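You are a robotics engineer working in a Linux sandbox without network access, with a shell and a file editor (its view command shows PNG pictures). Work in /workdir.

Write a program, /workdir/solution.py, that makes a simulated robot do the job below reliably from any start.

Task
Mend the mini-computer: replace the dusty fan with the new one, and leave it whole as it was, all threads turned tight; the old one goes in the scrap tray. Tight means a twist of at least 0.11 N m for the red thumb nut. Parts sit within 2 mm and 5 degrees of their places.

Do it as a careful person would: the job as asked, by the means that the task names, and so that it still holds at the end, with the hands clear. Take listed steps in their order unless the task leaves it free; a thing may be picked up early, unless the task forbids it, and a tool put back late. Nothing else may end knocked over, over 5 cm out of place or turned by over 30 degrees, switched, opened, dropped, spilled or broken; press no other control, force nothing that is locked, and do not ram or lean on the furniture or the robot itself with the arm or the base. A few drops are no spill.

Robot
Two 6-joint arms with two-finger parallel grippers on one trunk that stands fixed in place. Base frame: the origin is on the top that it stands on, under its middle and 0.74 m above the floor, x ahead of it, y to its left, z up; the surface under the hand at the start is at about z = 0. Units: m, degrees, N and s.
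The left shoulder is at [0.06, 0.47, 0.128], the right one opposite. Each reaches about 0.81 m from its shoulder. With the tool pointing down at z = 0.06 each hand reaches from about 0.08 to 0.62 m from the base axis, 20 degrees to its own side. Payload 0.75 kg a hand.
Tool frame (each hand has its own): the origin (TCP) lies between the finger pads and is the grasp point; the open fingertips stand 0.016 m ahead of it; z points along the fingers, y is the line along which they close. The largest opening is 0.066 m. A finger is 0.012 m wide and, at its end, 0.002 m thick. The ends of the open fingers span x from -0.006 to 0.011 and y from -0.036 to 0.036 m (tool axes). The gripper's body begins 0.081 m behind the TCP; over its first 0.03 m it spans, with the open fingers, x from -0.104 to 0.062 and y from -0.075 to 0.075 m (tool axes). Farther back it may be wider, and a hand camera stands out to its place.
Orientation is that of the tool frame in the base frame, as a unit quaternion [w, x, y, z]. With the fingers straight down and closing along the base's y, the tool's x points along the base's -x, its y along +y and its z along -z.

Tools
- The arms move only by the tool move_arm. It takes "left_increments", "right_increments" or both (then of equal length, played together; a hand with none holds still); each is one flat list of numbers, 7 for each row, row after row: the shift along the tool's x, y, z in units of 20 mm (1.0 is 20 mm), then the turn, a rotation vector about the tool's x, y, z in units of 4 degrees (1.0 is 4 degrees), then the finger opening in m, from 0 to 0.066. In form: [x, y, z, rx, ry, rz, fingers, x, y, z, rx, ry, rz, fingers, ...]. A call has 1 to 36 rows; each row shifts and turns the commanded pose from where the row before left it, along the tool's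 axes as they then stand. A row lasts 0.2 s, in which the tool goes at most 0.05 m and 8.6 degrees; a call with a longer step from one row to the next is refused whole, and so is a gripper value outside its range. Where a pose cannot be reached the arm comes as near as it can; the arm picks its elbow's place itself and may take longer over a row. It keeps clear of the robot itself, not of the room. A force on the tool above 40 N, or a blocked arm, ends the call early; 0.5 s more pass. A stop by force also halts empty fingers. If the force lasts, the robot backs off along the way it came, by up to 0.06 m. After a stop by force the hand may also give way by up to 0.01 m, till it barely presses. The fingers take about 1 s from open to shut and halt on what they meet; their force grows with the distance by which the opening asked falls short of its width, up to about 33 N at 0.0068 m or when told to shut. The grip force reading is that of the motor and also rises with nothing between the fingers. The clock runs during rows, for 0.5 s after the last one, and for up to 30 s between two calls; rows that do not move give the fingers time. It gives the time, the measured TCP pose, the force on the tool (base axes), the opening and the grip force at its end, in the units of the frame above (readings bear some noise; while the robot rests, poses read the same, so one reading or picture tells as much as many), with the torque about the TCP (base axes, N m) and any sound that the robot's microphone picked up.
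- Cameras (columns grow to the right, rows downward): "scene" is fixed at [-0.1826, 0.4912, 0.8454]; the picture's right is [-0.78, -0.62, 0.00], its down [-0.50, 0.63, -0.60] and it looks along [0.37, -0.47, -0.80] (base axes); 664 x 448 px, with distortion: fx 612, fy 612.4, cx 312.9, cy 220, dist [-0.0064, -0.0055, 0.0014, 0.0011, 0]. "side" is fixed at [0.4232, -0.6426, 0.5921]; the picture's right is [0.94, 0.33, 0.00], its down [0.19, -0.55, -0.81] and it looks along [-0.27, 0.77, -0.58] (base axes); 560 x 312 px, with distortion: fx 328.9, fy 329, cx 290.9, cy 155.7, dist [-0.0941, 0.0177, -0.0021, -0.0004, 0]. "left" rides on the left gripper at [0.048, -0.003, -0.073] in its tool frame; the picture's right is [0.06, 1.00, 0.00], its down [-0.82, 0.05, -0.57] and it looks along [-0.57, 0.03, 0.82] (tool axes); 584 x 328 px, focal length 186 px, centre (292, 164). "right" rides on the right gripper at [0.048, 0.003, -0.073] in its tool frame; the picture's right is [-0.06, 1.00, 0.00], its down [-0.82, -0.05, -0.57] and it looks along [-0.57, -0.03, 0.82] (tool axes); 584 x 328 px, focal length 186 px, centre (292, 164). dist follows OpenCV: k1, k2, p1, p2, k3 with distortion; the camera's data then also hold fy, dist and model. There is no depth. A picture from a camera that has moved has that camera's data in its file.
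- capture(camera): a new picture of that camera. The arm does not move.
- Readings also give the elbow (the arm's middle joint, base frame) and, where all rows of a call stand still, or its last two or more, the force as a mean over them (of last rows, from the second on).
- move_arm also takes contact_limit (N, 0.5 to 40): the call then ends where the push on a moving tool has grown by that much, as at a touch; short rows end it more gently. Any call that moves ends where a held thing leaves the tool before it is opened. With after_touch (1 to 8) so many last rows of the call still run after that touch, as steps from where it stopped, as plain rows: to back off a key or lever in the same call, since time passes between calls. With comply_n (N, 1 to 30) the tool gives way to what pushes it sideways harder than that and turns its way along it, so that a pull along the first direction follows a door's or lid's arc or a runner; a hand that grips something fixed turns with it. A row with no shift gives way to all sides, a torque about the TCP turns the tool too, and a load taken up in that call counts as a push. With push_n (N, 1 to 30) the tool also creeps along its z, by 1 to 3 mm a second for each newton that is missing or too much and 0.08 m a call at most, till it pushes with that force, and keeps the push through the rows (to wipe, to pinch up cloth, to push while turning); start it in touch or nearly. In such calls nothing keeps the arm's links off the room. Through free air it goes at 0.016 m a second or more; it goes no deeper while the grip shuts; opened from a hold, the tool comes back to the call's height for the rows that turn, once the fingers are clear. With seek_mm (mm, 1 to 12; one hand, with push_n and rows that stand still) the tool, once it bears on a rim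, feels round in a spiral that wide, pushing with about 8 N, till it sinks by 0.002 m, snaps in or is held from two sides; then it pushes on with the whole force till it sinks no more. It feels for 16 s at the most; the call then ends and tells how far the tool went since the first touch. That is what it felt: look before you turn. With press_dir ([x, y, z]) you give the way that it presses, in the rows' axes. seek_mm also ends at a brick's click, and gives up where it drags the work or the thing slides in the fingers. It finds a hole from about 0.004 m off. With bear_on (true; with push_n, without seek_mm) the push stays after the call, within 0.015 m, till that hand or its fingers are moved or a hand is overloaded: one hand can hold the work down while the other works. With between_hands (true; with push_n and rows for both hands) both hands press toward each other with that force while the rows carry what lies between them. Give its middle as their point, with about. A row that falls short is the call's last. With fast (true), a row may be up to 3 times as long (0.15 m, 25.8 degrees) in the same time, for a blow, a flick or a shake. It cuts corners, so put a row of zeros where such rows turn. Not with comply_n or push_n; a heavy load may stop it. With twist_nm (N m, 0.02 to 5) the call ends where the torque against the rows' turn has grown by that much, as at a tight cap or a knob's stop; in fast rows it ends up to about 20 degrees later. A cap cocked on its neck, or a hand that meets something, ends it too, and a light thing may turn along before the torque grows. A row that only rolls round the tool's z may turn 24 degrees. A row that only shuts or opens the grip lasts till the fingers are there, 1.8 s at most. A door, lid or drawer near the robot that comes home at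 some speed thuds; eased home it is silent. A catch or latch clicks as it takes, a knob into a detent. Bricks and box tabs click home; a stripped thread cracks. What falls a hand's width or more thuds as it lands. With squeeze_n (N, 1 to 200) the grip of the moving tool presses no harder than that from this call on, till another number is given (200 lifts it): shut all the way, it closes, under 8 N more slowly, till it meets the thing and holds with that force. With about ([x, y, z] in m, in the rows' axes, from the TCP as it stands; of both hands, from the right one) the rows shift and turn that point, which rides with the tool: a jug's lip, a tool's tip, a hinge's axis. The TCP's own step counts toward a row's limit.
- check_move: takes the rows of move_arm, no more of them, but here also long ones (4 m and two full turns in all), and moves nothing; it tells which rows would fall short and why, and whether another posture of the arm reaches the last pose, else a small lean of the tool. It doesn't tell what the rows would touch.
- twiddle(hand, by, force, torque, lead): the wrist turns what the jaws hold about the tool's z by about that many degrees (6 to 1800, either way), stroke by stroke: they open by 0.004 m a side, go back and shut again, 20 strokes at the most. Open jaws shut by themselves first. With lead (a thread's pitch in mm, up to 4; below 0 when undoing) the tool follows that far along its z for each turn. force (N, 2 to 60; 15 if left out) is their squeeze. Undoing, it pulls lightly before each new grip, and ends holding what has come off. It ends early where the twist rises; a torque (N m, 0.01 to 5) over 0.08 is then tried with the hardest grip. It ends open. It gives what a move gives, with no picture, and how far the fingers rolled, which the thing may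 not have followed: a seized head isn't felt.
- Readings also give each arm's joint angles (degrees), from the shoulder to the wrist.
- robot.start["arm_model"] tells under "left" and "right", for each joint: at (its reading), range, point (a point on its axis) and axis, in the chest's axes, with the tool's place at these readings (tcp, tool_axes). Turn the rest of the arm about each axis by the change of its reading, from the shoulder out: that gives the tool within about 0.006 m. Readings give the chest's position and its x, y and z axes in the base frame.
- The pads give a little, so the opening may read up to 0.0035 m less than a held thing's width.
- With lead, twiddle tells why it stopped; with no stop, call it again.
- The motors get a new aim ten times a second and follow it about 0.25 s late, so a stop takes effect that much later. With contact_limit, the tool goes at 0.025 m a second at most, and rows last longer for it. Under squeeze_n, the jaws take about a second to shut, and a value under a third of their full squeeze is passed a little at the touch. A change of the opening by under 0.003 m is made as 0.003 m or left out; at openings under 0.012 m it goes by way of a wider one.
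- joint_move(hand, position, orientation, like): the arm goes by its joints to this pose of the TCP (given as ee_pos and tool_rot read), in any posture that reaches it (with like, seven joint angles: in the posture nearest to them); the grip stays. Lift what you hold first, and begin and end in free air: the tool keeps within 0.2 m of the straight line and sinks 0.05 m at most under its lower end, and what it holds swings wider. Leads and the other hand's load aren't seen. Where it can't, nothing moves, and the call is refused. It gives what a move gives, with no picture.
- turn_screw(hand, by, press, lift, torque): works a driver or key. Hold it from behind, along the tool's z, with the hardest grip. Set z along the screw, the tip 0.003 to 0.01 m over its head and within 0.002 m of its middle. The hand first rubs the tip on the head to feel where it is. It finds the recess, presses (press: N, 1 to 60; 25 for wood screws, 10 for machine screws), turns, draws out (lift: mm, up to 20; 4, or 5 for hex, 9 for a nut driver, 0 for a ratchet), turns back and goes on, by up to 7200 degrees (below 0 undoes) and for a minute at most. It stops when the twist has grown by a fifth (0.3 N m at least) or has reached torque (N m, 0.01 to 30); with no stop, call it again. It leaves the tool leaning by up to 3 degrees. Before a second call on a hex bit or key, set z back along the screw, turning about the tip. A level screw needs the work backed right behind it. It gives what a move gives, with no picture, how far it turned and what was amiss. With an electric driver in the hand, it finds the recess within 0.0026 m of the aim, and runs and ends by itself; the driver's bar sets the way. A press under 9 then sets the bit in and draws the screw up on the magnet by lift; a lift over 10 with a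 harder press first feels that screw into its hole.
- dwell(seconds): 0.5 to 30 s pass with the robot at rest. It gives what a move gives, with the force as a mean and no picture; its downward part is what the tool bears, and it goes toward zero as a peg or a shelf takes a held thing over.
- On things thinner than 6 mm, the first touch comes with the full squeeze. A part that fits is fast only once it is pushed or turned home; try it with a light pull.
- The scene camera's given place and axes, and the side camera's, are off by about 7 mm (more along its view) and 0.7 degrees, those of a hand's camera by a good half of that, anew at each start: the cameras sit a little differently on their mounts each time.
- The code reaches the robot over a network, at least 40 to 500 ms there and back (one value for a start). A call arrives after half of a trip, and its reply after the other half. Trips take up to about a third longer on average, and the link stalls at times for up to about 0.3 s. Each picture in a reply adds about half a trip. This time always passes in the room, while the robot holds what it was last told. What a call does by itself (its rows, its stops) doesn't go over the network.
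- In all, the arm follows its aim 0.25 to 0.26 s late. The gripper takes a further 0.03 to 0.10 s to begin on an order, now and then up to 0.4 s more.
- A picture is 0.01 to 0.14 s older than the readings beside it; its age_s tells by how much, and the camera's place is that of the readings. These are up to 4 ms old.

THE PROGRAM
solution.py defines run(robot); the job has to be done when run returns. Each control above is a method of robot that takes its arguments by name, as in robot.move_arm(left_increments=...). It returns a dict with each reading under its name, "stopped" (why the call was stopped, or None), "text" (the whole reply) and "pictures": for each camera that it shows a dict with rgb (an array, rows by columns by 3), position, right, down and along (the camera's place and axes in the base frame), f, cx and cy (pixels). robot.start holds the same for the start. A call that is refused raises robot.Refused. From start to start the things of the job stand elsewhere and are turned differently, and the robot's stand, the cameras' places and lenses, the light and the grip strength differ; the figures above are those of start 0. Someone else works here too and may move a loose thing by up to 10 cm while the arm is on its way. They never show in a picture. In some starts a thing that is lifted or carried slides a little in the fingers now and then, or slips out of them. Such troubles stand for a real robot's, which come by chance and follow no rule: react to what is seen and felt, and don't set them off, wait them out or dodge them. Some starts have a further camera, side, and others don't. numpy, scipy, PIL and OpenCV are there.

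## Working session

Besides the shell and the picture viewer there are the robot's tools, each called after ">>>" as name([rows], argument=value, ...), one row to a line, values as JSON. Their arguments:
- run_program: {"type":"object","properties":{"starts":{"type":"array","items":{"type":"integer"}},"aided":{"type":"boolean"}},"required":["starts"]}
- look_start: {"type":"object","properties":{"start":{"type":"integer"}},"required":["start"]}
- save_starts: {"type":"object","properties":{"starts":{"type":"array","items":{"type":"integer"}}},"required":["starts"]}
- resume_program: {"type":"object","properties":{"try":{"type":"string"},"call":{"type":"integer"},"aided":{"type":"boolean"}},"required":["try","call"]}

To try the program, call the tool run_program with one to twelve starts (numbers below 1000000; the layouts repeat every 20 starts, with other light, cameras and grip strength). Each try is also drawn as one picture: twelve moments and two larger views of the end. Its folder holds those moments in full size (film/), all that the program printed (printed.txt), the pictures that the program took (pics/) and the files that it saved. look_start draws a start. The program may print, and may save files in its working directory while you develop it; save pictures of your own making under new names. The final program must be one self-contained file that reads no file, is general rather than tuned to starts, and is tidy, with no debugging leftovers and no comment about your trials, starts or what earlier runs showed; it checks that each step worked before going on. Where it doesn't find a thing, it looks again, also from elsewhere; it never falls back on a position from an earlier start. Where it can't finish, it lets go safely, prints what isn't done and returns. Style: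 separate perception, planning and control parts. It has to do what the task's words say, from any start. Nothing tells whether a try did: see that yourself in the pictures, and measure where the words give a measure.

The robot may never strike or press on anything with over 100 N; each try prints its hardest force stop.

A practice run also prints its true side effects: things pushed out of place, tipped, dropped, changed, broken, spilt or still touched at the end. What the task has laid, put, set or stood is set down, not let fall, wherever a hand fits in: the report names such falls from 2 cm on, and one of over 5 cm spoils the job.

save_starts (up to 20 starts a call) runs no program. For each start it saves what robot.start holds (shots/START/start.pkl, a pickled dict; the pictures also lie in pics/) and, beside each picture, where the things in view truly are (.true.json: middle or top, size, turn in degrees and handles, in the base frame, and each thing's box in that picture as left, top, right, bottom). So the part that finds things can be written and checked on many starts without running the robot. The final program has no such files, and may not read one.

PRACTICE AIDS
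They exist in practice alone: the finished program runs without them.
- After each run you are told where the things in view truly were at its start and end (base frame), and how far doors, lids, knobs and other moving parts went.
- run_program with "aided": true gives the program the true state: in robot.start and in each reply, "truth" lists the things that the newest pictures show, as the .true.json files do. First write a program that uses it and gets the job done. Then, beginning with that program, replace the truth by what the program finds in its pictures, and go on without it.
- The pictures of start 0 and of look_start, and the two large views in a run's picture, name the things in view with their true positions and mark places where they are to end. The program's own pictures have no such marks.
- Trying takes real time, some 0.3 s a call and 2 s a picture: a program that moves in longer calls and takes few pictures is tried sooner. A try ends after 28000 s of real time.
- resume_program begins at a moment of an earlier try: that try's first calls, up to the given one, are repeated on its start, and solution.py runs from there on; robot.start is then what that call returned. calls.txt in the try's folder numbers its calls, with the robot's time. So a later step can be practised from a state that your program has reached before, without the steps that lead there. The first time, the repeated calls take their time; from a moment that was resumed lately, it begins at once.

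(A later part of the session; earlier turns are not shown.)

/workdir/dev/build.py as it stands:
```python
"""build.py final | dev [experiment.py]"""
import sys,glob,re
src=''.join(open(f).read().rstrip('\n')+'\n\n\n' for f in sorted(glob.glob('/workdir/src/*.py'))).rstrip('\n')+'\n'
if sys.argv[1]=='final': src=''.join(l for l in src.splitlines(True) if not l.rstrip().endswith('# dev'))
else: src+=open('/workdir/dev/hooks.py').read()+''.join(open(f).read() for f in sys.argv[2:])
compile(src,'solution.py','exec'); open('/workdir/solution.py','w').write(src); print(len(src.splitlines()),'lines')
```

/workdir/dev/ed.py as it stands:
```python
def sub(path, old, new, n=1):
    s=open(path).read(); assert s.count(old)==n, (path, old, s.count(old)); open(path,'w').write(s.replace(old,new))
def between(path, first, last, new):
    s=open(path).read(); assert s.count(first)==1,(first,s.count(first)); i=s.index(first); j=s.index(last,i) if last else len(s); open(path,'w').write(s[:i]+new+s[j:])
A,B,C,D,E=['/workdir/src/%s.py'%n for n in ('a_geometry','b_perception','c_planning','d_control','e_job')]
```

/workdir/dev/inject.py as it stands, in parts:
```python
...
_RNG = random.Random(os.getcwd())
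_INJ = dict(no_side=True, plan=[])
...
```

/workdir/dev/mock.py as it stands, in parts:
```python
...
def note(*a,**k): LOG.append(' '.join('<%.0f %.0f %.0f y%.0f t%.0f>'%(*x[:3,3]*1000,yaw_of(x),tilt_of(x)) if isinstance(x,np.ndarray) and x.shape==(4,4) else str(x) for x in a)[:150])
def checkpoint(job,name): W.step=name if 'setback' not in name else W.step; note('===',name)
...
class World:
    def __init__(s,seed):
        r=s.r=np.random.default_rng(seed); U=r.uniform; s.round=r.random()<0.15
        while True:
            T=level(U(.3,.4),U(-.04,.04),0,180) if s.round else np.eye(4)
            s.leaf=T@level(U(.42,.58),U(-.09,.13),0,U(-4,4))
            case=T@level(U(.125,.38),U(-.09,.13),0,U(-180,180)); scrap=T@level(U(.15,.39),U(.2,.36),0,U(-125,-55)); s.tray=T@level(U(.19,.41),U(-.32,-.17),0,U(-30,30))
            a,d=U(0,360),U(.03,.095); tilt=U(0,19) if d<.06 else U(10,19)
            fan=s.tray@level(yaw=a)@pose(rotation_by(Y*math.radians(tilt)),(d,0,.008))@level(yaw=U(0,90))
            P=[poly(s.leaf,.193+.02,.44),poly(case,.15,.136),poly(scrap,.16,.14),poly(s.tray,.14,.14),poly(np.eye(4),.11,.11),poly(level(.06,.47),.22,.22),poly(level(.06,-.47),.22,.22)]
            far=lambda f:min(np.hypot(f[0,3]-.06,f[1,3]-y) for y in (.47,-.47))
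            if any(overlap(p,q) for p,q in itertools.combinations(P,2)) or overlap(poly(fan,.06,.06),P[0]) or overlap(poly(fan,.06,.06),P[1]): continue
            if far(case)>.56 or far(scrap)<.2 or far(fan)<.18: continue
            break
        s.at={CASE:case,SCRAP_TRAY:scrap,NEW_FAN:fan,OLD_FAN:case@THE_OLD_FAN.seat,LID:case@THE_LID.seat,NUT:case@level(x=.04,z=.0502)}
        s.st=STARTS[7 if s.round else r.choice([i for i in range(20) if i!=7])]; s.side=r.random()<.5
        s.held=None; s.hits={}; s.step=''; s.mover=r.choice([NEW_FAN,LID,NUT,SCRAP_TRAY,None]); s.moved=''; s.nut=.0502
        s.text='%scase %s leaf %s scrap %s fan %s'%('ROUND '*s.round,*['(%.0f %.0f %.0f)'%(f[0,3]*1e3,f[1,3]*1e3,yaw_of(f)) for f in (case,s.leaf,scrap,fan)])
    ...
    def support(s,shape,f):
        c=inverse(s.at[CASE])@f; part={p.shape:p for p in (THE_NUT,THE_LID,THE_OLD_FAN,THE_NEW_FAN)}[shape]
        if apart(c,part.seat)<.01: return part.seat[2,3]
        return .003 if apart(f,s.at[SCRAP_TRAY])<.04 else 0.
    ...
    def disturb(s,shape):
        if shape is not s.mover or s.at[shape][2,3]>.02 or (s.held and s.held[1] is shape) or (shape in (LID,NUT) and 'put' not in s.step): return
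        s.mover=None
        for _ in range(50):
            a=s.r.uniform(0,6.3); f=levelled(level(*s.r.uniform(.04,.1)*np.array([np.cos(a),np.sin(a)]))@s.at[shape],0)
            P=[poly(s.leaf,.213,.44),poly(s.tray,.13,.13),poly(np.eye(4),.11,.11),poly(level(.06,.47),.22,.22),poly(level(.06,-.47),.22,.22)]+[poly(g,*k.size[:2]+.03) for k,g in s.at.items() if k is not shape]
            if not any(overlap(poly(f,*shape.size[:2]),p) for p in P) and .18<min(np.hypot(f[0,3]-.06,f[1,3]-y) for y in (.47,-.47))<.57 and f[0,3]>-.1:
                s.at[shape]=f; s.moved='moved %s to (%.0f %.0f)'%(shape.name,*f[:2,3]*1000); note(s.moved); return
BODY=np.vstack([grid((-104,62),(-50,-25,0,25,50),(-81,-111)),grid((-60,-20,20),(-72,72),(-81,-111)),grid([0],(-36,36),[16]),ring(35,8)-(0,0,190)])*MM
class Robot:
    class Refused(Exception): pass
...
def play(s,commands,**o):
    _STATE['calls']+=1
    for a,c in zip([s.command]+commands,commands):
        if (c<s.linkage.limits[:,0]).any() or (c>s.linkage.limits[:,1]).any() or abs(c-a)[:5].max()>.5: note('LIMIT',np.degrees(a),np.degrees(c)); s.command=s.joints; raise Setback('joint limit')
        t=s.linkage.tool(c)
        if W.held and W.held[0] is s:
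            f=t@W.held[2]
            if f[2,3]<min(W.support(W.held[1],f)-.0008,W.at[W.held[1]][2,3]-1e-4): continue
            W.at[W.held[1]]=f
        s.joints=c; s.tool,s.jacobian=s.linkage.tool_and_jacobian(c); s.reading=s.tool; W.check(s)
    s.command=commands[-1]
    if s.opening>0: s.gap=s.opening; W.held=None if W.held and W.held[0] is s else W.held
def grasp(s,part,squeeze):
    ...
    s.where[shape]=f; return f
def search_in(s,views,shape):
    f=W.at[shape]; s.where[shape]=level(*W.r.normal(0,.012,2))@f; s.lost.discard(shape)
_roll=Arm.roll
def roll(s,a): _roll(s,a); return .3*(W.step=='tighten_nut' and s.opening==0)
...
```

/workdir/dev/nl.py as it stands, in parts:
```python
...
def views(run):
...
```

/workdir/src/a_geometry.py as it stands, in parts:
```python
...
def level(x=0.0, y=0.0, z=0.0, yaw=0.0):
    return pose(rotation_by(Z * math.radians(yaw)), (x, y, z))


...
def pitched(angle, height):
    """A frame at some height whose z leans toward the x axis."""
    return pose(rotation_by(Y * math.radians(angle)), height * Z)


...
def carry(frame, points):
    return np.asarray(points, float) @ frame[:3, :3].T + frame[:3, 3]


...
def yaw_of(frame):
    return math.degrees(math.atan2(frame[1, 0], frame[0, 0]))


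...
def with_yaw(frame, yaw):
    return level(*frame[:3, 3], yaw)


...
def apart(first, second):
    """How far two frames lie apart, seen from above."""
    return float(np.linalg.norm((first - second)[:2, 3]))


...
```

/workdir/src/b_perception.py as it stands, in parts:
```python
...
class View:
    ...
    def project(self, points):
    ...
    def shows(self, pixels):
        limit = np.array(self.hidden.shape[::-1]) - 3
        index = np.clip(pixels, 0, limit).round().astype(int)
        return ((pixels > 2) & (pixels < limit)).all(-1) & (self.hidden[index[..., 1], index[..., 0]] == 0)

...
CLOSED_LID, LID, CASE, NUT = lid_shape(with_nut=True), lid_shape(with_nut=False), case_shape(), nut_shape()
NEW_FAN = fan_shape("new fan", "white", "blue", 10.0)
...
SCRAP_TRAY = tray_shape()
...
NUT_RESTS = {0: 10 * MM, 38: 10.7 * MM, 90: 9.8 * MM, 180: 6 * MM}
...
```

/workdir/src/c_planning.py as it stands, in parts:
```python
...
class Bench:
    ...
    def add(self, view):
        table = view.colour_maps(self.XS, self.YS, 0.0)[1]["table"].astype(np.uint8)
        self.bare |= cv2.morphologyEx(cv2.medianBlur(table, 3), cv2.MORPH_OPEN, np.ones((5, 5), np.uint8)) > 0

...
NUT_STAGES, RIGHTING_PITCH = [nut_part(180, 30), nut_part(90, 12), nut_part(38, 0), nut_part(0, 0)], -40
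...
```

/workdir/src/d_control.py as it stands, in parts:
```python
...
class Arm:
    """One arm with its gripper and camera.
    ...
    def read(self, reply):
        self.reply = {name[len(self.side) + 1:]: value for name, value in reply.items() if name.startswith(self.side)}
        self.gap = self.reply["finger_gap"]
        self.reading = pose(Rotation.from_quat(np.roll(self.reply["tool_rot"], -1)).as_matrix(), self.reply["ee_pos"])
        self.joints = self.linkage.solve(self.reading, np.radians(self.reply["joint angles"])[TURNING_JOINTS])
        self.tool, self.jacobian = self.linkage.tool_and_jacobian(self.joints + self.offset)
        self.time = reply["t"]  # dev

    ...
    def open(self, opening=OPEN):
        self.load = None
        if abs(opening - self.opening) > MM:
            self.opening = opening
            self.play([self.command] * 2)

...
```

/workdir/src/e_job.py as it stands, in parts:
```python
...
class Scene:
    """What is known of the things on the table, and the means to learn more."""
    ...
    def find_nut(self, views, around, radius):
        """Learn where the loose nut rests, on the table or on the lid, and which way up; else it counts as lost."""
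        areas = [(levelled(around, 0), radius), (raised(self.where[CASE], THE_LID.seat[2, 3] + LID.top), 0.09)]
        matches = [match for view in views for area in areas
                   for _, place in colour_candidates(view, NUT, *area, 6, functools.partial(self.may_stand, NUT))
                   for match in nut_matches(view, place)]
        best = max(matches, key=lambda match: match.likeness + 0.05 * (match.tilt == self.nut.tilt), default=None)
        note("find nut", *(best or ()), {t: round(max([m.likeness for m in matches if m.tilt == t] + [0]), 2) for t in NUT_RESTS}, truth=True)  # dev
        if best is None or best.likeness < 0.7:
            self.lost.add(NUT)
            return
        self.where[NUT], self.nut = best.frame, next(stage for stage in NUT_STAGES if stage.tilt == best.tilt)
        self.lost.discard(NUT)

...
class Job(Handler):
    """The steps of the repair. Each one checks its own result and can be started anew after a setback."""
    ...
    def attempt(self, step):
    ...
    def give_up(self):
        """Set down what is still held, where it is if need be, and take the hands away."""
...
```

```bash
cd /workdir && python3 - <<'E'
exec(open('/workdir/dev/ed.py').read())
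sub(E,"if best is None or best.likeness < 0.7:","if best is None or best.likeness < 0.52:")
M='/workdir/dev/mock.py'
sub(M,"s.moved=''; s.nut=.0502","s.moved=''; s.nut=.0502; s.tilt=0")
sub(M,"s.at[shape]=f; s.moved='moved %s to (%.0f %.0f)'%(shape.name,*f[:2,3]*1000); note(s.moved); return",
"""s.at[shape]=f; s.moved='moved %s to (%.0f %.0f)'%(shape.name,*f[:2,3]*1000)
                if shape is NUT: s.tilt=int(s.r.choice([0,38,90,180])); s.at[NUT]=with_yaw(f,s.r.uniform(0,360)); s.moved+=' tilt %d yaw %.0f'%(s.tilt,yaw_of(s.at[NUT]))
                note(s.moved); return""")
sub(M,"s.mover=r.choice([NEW_FAN,LID,NUT,SCRAP_TRAY,None])","s.mover=r.choice([NEW_FAN,LID,NUT,SCRAP_TRAY,None]); s.mover=NUT if os.environ.get('NUT') else s.mover")
sub(M,"            if f[2,3]<min(W.support(W.held[1],f)-.0008,W.at[W.held[1]][2,3]-1e-4): continue",
"""            if W.held[1] is NUT and W.tilt:
                if carry(f,NUT_RESTS[W.tilt]*Z)[2]<min(.0095,carry(W.at[NUT],NUT_RESTS[W.tilt]*Z)[2]-1e-4): continue
            elif f[2,3]<min(W.support(W.held[1],f)-.0008,W.at[W.held[1]][2,3]-1e-4): continue""")
sub(M,"    if s.opening>0: s.gap=s.opening; W.held=None if W.held and W.held[0] is s else W.held",
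"""    if s.opening>0 and W.held and W.held[0] is s and W.held[1] is NUT and W.tilt:
        b=W.at[NUT]@pitched(W.tilt,NUT_RESTS[W.tilt]); a=math.degrees(math.acos(np.clip(b[2,2],-1,1))); W.tilt=0 if a<22 else 38 if a<62 else 90 if a<135 else 180
        W.at[NUT]=level(*b[:2,3],0,math.degrees(math.atan2(b[1,2],b[0,2]))); note('nut let go at',round(a),'->',W.tilt)
    if s.opening>0: s.gap=s.opening; W.held=None if W.held and W.held[0] is s else W.held""")
sub(M,"_roll=Arm.roll","""def find_nut(s,views,around,radius):
    W.disturb(NUT); f=W.at[NUT]; note('find nut',f,W.tilt)
    if radius<.2 and (not views[0].shows(views[0].project(carry(f,.01*Z))) or apart(f,around)>radius): s.lost.add(NUT); return
    s.where[NUT]=f; s.lost.discard(NUT); s.nut=next(p for p in NUT_STAGES if p.tilt==W.tilt)
Scene.find_nut=find_nut
_roll=Arm.roll""")
sub(M,"def search_in(s,views,shape):\n","def search_in(s,views,shape):\n    if shape is NUT: return find_nut(s,views,None,1)\n")
sub(M,"and (not views[0].shows(views[0].project(carry(f,.01*Z)))","and (not views[0].shows(views[0].project(carry(f,.01*Z))[None])[0]")
E
time NUT=1 python3 dev/mock.py 0 24
```

```text
21 ok case (238 54 -21) leaf (450 120 -1) scrap (150 242 -92) fan (392 -156 130) moved thumb nut to (-11 302) tilt 0 yaw -128 {'leaflet': (np.float64(0.051), 'fit_new_fan', (np.float64(394.0), np.float64(-152.0), np.float64(28.0)))} 
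done 24 of 24 with hits 3 setbacks 21 cpu 12.417408883571625
real	2m31.979s
user	4m52.186s
sys	0m1.775s
```

```bash
cd /workdir && cat > dev/x44.py <<'E'


_find = Scene.find_nut
def _find2(self, views, around, radius):
    _find(self, views, around, radius)
    t = next((t for t in _STATE['truth'] if 'nut' in t['name']), None)
    note('   true nut', t and (t['centre'], t['tilt']))
Scene.find_nut = _find2
def experiment(robot):
    job = Job(robot)
    if not job.attempt(job.survey): return
    _INJ['plan'] = [['thumb nut', _RNG.choice([0.03, 0.06, 0.09, 0.12, 0.15, 0.18])]]
    for step in (job.take_nut_off, job.put_nut_on, job.withdraw):
        checkpoint(job, step.__name__)
        if not job.attempt(step): print('FAILED', step.__name__); job.give_up(); return
    print('ok')
E
python3 dev/build.py dev dev/inject.py dev/x44.py
```

```text
1860 lines
```

>>> run_program(starts=[0,1,2,3,4,5,6,7,8,9,10,11], aided=true)

```text
start 0: the program ran to its end; ended at 439 s after 232 calls; force stops 0; side effects: none; picture: runs/045_start0/film.png
truly, at the start (base frame, m): mini-computer middle [0.189, 0.007, 0.029], turned -31.0 degrees; new fan middle [0.368, -0.213, 0.014], turned -68.0 degrees; finned lid middle [0.189, 0.007, 0.046], turned -31.0 degrees; red thumb nut middle [0.223, -0.014, 0.058], turned -31.0 degrees; scrap top [0.265, 0.32, 0.004], turned -103.0 degrees; scrap tray middle [0.265, 0.32, 0.014], turned -103.0 degrees; mini-computer leaflet middle [0.52, 0.062, 0.133], turned -89.0 degrees; new parts tray middle [0.292, -0.18, 0.008], turned -76.0 degrees
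truly, at the end (base frame, m): mini-computer middle [0.189, 0.007, 0.029], turned -31.0 degrees; new fan middle [0.368, -0.213, 0.014], turned -68.0 degrees; finned lid middle [0.189, 0.007, 0.046], turned -31.0 degrees; red thumb nut middle [0.223, -0.014, 0.062], turned -21.0 degrees; scrap top [0.265, 0.32, 0.004], turned -103.0 degrees; scrap tray middle [0.265, 0.32, 0.014], turned -103.0 degrees; new parts tray middle [0.292, -0.18, 0.008], turned -76.0 degrees; mended phone middle [0.218, -0.75, 0.008], turned -84.0 degrees; mini-computer leaflet middle [0.52, 0.062, 0.133], turned -89.0 degrees
injected drop thumb nut [228. -22. 111.]
take_nut_off: injected drop
take_nut_off: the thumb nut rests at a tilt of 90 degrees
put_nut_on: the thumb nut has moved
ok

start 1: the program ran to its end; ended at 517 s after 287 calls; force stops 0; side effects: none; picture: runs/045_start1/film.png
truly, at the start (base frame, m): mini-computer middle [0.196, -0.032, 0.029], turned -100.0 degrees; new fan middle [0.25, -0.27, 0.012], turned 97.0 degrees; finned lid middle [0.196, -0.032, 0.046], turned -100.0 degrees; red thumb nut middle [0.189, -0.072, 0.058], turned -100.0 degrees; scrap top [0.32, 0.33, 0.004], turned -77.0 degrees; new parts tray middle [0.255, -0.195, 0.008], turned -90.0 degrees; mini-computer leaflet middle [0.511, 0.006, 0.133], turned -91.0 degrees; scrap tray middle [0.32, 0.33, 0.014], turned -77.0 degrees
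truly, at the end (base frame, m): mini-computer middle [0.196, -0.033, 0.029], turned -100.0 degrees; new fan middle [0.25, -0.27, 0.012], turned 97.0 degrees; finned lid middle [0.196, -0.033, 0.046], turned -100.0 degrees; red thumb nut middle [0.189, -0.072, 0.062], turned 47.0 degrees; scrap top [0.32, 0.33, 0.004], turned -77.0 degrees; scrap tray middle [0.32, 0.33, 0.014], turned -77.0 degrees; new parts tray middle [0.255, -0.195, 0.008], turned -90.0 degrees; mended phone middle [0.218, -0.75, 0.008], turned -84.0 degrees
injected drop thumb nut [230. -79. 103.]
take_nut_off: injected drop
take_nut_off: the thumb nut rests at a tilt of 180 degrees
take_nut_off: the thumb nut is not where it was
take_nut_off: the thumb nut is not where it was
take_nut_off: the thumb nut rests at a tilt of 38 degrees
take_nut_off: the thumb nut rests at a tilt of 180 degrees
ok

start 2: the program ran to its end; ended at 274 s after 130 calls; force stops 0; side effects: none; picture: runs/045_start2/film.png
truly, at the start (base frame, m): mini-computer middle [0.171, 0.123, 0.029], turned -15.0 degrees; new fan middle [0.285, -0.268, 0.013], turned -44.0 degrees; finned lid middle [0.171, 0.123, 0.046], turned -15.0 degrees; red thumb nut middle [0.209, 0.113, 0.058], turned -15.0 degrees; scrap top [0.251, 0.344, 0.004], turned -116.0 degrees; scrap tray middle [0.251, 0.344, 0.014], turned -116.0 degrees; new parts tray middle [0.36, -0.211, 0.008], turned -97.0 degrees; mended phone middle [0.218, -0.75, 0.008], turned -84.0 degrees; mini-computer leaflet middle [0.514, 0.124, 0.133], turned -93.0 degrees
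truly, at the end (base frame, m): mini-computer middle [0.171, 0.123, 0.029], turned -15.0 degrees; new fan middle [0.285, -0.268, 0.013], turned -44.0 degrees; finned lid middle [0.171, 0.123, 0.046], turned -15.0 degrees; red thumb nut middle [0.137, 0.147, 0.072], turned -98.0 degrees; scrap top [0.251, 0.344, 0.004], turned -116.0 degrees; scrap tray middle [0.251, 0.344, 0.014], turned -116.0 degrees; new parts tray middle [0.36, -0.211, 0.008], turned -97.0 degrees; mini-computer leaflet middle [0.514, 0.124, 0.133], turned -93.0 degrees; mended phone middle [0.218, -0.75, 0.008], turned -84.0 degrees
injected drop thumb nut [127. 154. 104.]
take_nut_off: injected drop
take_nut_off: the thumb nut rests at a tilt of 38 degrees
take_nut_off: the thumb nut rests at a tilt of 0 degrees
take_nut_off: the thumb nut is not where it was
take_nut_off: the thumb nut is not where it was
take_nut_off: the thumb nut rests at a tilt of 38 degrees
take_nut_off: the thumb nut rests at a tilt of 180 degrees
take_nut_off: the thumb nut rests at a tilt of 38 degrees
take_nut_off: the thumb nut is not where it was
take_nut_off: the thumb nut rests at a tilt of 0 degrees
take_nut_off: the thumb nut rests at a tilt of 180 degrees
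take_nut_off: the thumb nut rests at a tilt of 0 degrees
FAILED take_nut_off

start 3: the program ran to its end; ended at 447 s after 250 calls; force stops 0; side effects: none; picture: runs/045_start3/film.png
truly, at the start (base frame, m): mini-computer middle [0.133, 0.079, 0.029], turned -93.0 degrees; new fan middle [0.29, -0.259, 0.015], turned 89.0 degrees; finned lid middle [0.133, 0.079, 0.046], turned -93.0 degrees; red thumb nut middle [0.131, 0.039, 0.058], turned -93.0 degrees; scrap top [0.197, 0.283, 0.004], turned -90.0 degrees; mini-computer leaflet middle [0.425, 0.005, 0.133], turned -90.0 degrees; new parts tray middle [0.244, -0.23, 0.008], turned -96.0 degrees; scrap tray middle [0.197, 0.283, 0.014], turned -90.0 degrees
truly, at the end (base frame, m): mini-computer middle [0.133, 0.078, 0.029], turned -93.0 degrees; new fan middle [0.29, -0.259, 0.015], turned 89.0 degrees; finned lid middle [0.133, 0.078, 0.046], turned -93.0 degrees; red thumb nut middle [0.131, 0.038, 0.062], turned -54.0 degrees; scrap top [0.197, 0.283, 0.004], turned -90.0 degrees; scrap tray middle [0.197, 0.283, 0.014], turned -90.0 degrees; new parts tray middle [0.244, -0.23, 0.008], turned -96.0 degrees; mini-computer leaflet middle [0.425, 0.005, 0.133], turned -90.0 degrees; mended phone middle [0.118, -0.75, 0.008], turned -84.0 degrees
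injected drop thumb nut [154. -80. 106.]
take_nut_off: injected drop
take_nut_off: the thumb nut rests at a tilt of 180 degrees
ok

start 4: the program ran to its end; ended at 338 s after 184 calls; force stops 0; side effects: none; picture: runs/045_start4/film.png
truly, at the start (base frame, m): mini-computer middle [0.157, 0.041, 0.029], turned -74.0 degrees; new fan middle [0.195, -0.263, 0.014], turned 38.0 degrees; finned lid middle [0.157, 0.041, 0.046], turned -74.0 degrees; red thumb nut middle [0.168, 0.003, 0.058], turned -74.0 degrees; scrap top [0.268, 0.29, 0.004], turned -92.0 degrees; mini-computer leaflet middle [0.465, 0.049, 0.133], turned -86.0 degrees; scrap tray middle [0.268, 0.29, 0.014], turned -92.0 degrees; new parts tray middle [0.244, -0.184, 0.008], turned -77.0 degrees
truly, at the end (base frame, m): mini-computer middle [0.157, 0.041, 0.029], turned -74.0 degrees; new fan middle [0.195, -0.263, 0.014], turned 38.0 degrees; finned lid middle [0.157, 0.041, 0.046], turned -74.0 degrees; red thumb nut middle [0.168, 0.003, 0.062], turned 130.0 degrees; scrap top [0.268, 0.29, 0.004], turned -92.0 degrees; scrap tray middle [0.268, 0.29, 0.014], turned -92.0 degrees; new parts tray middle [0.244, -0.184, 0.008], turned -77.0 degrees; mini-computer leaflet middle [0.465, 0.049, 0.133], turned -86.0 degrees; mended phone middle [0.168, -0.75, 0.008], turned -84.0 degrees
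injected drop thumb nut [165.  -2. 108.]
take_nut_off: injected drop
ok

start 5: the program ran to its end; ended at 319 s after 161 calls; force stops 0; side effects: none; picture: runs/045_start5/film.png
truly, at the start (base frame, m): mini-computer middle [0.19, -0.066, 0.029], turned -50.0 degrees; new fan middle [0.365, -0.25, 0.014], turned 122.0 degrees; finned lid middle [0.19, -0.066, 0.046], turned -50.0 degrees; red thumb nut middle [0.216, -0.096, 0.058], turned -50.0 degrees; scrap top [0.374, 0.223, 0.004], turned -96.0 degrees; scrap tray middle [0.374, 0.223, 0.014], turned -96.0 degrees; mini-computer leaflet middle [0.563, 0.124, 0.133], turned -87.0 degrees; new parts tray middle [0.399, -0.236, 0.008], turned -66.0 degrees
truly, at the end (base frame, m): mini-computer middle [0.19, -0.066, 0.029], turned -50.0 degrees; new fan middle [0.365, -0.25, 0.014], turned 122.0 degrees; finned lid middle [0.189, -0.066, 0.046], turned -50.0 degrees; red thumb nut middle [0.216, -0.097, 0.062], turned 166.0 degrees; scrap top [0.374, 0.223, 0.004], turned -96.0 degrees; new parts tray middle [0.399, -0.236, 0.008], turned -66.0 degrees; scrap tray middle [0.374, 0.223, 0.014], turned -96.0 degrees; mini-computer leaflet middle [0.563, 0.124, 0.133], turned -87.0 degrees
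injected drop thumb nut [ 250. -219.  109.]
take_nut_off: injected drop
ok

start 6: the program ran to its end; ended at 410 s after 233 calls; force stops 0; side effects: none; picture: runs/045_start6/film.png
truly, at the start (base frame, m): mini-computer middle [0.156, -0.037, 0.029], turned -55.0 degrees; new fan middle [0.305, -0.32, 0.016], turned 66.0 degrees; finned lid middle [0.156, -0.037, 0.046], turned -55.0 degrees; red thumb nut middle [0.178, -0.07, 0.058], turned -55.0 degrees; scrap top [0.352, 0.31, 0.004], turned -96.0 degrees; new parts tray middle [0.354, -0.268, 0.008], turned -88.0 degrees; scrap tray middle [0.352, 0.31, 0.014], turned -96.0 degrees; mini-computer leaflet middle [0.544, -0.036, 0.133], turned -89.0 degrees
truly, at the end (base frame, m): mini-computer middle [0.155, -0.039, 0.029], turned -57.0 degrees; new fan middle [0.305, -0.32, 0.016], turned 66.0 degrees; finned lid middle [0.155, -0.039, 0.046], turned -57.0 degrees; red thumb nut middle [0.178, -0.072, 0.062], turned -36.0 degrees; scrap top [0.352, 0.31, 0.004], turned -96.0 degrees; scrap tray middle [0.352, 0.31, 0.014], turned -96.0 degrees; new parts tray middle [0.354, -0.268, 0.008], turned -88.0 degrees; mended phone middle [0.268, -0.8, 0.008], turned -84.0 degrees
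injected drop thumb nut [310. -95. 107.]
take_nut_off: injected drop
take_nut_off: the thumb nut rests at a tilt of 180 degrees
ok

start 7: the program ran to its end; ended at 405 s after 206 calls; force stops 0; side effects: none; picture: runs/045_start7/film.png
truly, at the start (base frame, m): mini-computer middle [0.203, 0.014, 0.029], turned 62.0 degrees; new fan middle [0.093, 0.287, 0.013], turned 104.0 degrees; finned lid middle [0.203, 0.014, 0.046], turned 62.0 degrees; red thumb nut middle [0.222, 0.049, 0.058], turned 62.0 degrees; scrap top [0.04, -0.24, 0.004], turned 116.0 degrees; scrap tray middle [0.04, -0.24, 0.014], turned 116.0 degrees; new parts tray middle [0.017, 0.291, 0.008], turned 78.0 degrees
truly, at the end (base frame, m): mini-computer middle [0.204, 0.013, 0.029], turned 61.0 degrees; new fan middle [0.093, 0.287, 0.013], turned 104.0 degrees; finned lid middle [0.203, 0.013, 0.046], turned 61.0 degrees; red thumb nut middle [0.223, 0.049, 0.062], turned 169.0 degrees; scrap top [0.04, -0.24, 0.004], turned 116.0 degrees; scrap tray middle [0.04, -0.24, 0.014], turned 116.0 degrees; new parts tray middle [0.017, 0.291, 0.008], turned 78.0 degrees; travel adaptor middle [0.282, 0.8, 0.011], turned 82.0 degrees
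injected drop thumb nut [161. 147. 107.]
take_nut_off: injected drop
take_nut_off: the thumb nut rests at a tilt of 90 degrees
ok

start 8: the program ran to its end; ended at 493 s after 252 calls; force stops 0; side effects: none; picture: runs/045_start8/film.png
truly, at the start (base frame, m): mini-computer middle [0.338, -0.018, 0.029], turned -98.0 degrees; new fan middle [0.37, -0.308, 0.019], turned 130.0 degrees; finned lid middle [0.338, -0.018, 0.046], turned -98.0 degrees; red thumb nut middle [0.332, -0.058, 0.058], turned -98.0 degrees; scrap top [0.337, 0.298, 0.004], turned -96.0 degrees; scrap tray middle [0.337, 0.298, 0.014], turned -96.0 degrees; new parts tray middle [0.339, -0.27, 0.008], turned -102.0 degrees; mini-computer leaflet middle [0.559, -0.021, 0.133], turned -89.0 degrees
truly, at the end (base frame, m): mini-computer middle [0.336, -0.02, 0.029], turned -99.0 degrees; new fan middle [0.37, -0.308, 0.019], turned 130.0 degrees; finned lid middle [0.337, -0.02, 0.046], turned -99.0 degrees; red thumb nut middle [0.33, -0.059, 0.062], turned 30.0 degrees; scrap top [0.337, 0.298, 0.004], turned -96.0 degrees; scrap tray middle [0.337, 0.298, 0.014], turned -96.0 degrees; new parts tray middle [0.339, -0.27, 0.008], turned -102.0 degrees
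injected drop thumb nut [197.  61. 103.]
take_nut_off: injected drop
take_nut_off: the thumb nut rests at a tilt of 90 degrees
ok

start 9: the program ran to its end; ended at 374 s after 197 calls; force stops 0; side effects: none; picture: runs/045_start9/film.png
truly, at the start (base frame, m): mini-computer middle [0.366, 0.042, 0.029], turned -107.0 degrees; new fan middle [0.38, -0.293, 0.019], turned 75.0 degrees; finned lid middle [0.366, 0.042, 0.046], turned -107.0 degrees; red thumb nut middle [0.355, 0.004, 0.058], turned -107.0 degrees; scrap top [0.309, 0.262, 0.004], turned -88.0 degrees; new parts tray middle [0.335, -0.282, 0.008], turned -65.0 degrees; mini-computer leaflet middle [0.558, -0.016, 0.133], turned -90.0 degrees; scrap tray middle [0.309, 0.262, 0.014], turned -88.0 degrees
truly, at the end (base frame, m): mini-computer middle [0.364, 0.039, 0.029], turned -109.0 degrees; new fan middle [0.38, -0.293, 0.019], turned 75.0 degrees; finned lid middle [0.364, 0.039, 0.046], turned -109.0 degrees; red thumb nut middle [0.351, 0.001, 0.062], turned 102.0 degrees; scrap top [0.309, 0.262, 0.004], turned -88.0 degrees; new parts tray middle [0.335, -0.282, 0.008], turned -65.0 degrees; scrap tray middle [0.309, 0.262, 0.014], turned -88.0 degrees; mended phone middle [0.268, -0.8, 0.008], turned -84.0 degrees
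injected drop thumb nut [314. -76. 110.]
take_nut_off: injected drop
put_nut_on: the thumb nut has moved
ok

start 10: the program ran to its end; ended at 653 s after 302 calls; force stops 0; side effects: none; picture: runs/045_start10/film.png
truly, at the start (base frame, m): mini-computer middle [0.197, 0.087, 0.029], turned -89.0 degrees; new fan middle [0.252, -0.2, 0.012], turned 79.0 degrees; finned lid middle [0.197, 0.087, 0.046], turned -89.0 degrees; red thumb nut middle [0.197, 0.047, 0.058], turned -89.0 degrees; scrap top [0.236, 0.279, 0.004], turned -67.0 degrees; mini-computer leaflet middle [0.472, -0.025, 0.133], turned -93.0 degrees; scrap tray middle [0.236, 0.279, 0.014], turned -67.0 degrees; new parts tray middle [0.266, -0.283, 0.008], turned -101.0 degrees
truly, at the end (base frame, m): mini-computer middle [0.197, 0.087, 0.029], turned -90.0 degrees; new fan middle [0.252, -0.2, 0.012], turned 79.0 degrees; finned lid middle [0.197, 0.087, 0.046], turned -90.0 degrees; red thumb nut middle [0.197, 0.047, 0.062], turned -114.0 degrees; scrap top [0.236, 0.279, 0.004], turned -67.0 degrees; new parts tray middle [0.266, -0.283, 0.008], turned -101.0 degrees; scrap tray middle [0.236, 0.279, 0.014], turned -67.0 degrees; mini-computer leaflet middle [0.472, -0.025, 0.133], turned -93.0 degrees
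injected drop thumb nut [199.  51. 104.]
take_nut_off: injected drop
take_nut_off: the thumb nut rests at a tilt of 180 degrees
take_nut_off: the thumb nut is not where it was
take_nut_off: the thumb nut has moved
ok

start 11: the program ran to its end; ended at 335 s after 188 calls; force stops 0; side effects: none; picture: runs/045_start11/film.png
truly, at the start (base frame, m): mini-computer middle [0.341, 0.072, 0.029], turned -78.0 degrees; new fan middle [0.357, -0.305, 0.019], turned 80.0 degrees; finned lid middle [0.341, 0.072, 0.046], turned -78.0 degrees; red thumb nut middle [0.349, 0.033, 0.058], turned -78.0 degrees; scrap top [0.34, 0.277, 0.004], turned -85.0 degrees; scrap tray middle [0.34, 0.277, 0.014], turned -85.0 degrees; mini-computer leaflet middle [0.569, -0.016, 0.133], turned -93.0 degrees; new parts tray middle [0.373, -0.275, 0.008], turned -88.0 degrees
truly, at the end (base frame, m): mini-computer middle [0.339, 0.072, 0.029], turned -79.0 degrees; new fan middle [0.357, -0.305, 0.019], turned 80.0 degrees; finned lid middle [0.339, 0.072, 0.046], turned -79.0 degrees; red thumb nut middle [0.347, 0.033, 0.062], turned 156.0 degrees; scrap top [0.34, 0.277, 0.004], turned -85.0 degrees; scrap tray middle [0.34, 0.277, 0.014], turned -85.0 degrees; new parts tray middle [0.373, -0.275, 0.008], turned -88.0 degrees; mended phone middle [0.268, -0.8, 0.008], turned -84.0 degrees
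injected drop thumb nut [235. -17. 107.]
take_nut_off: injected drop
ok
```

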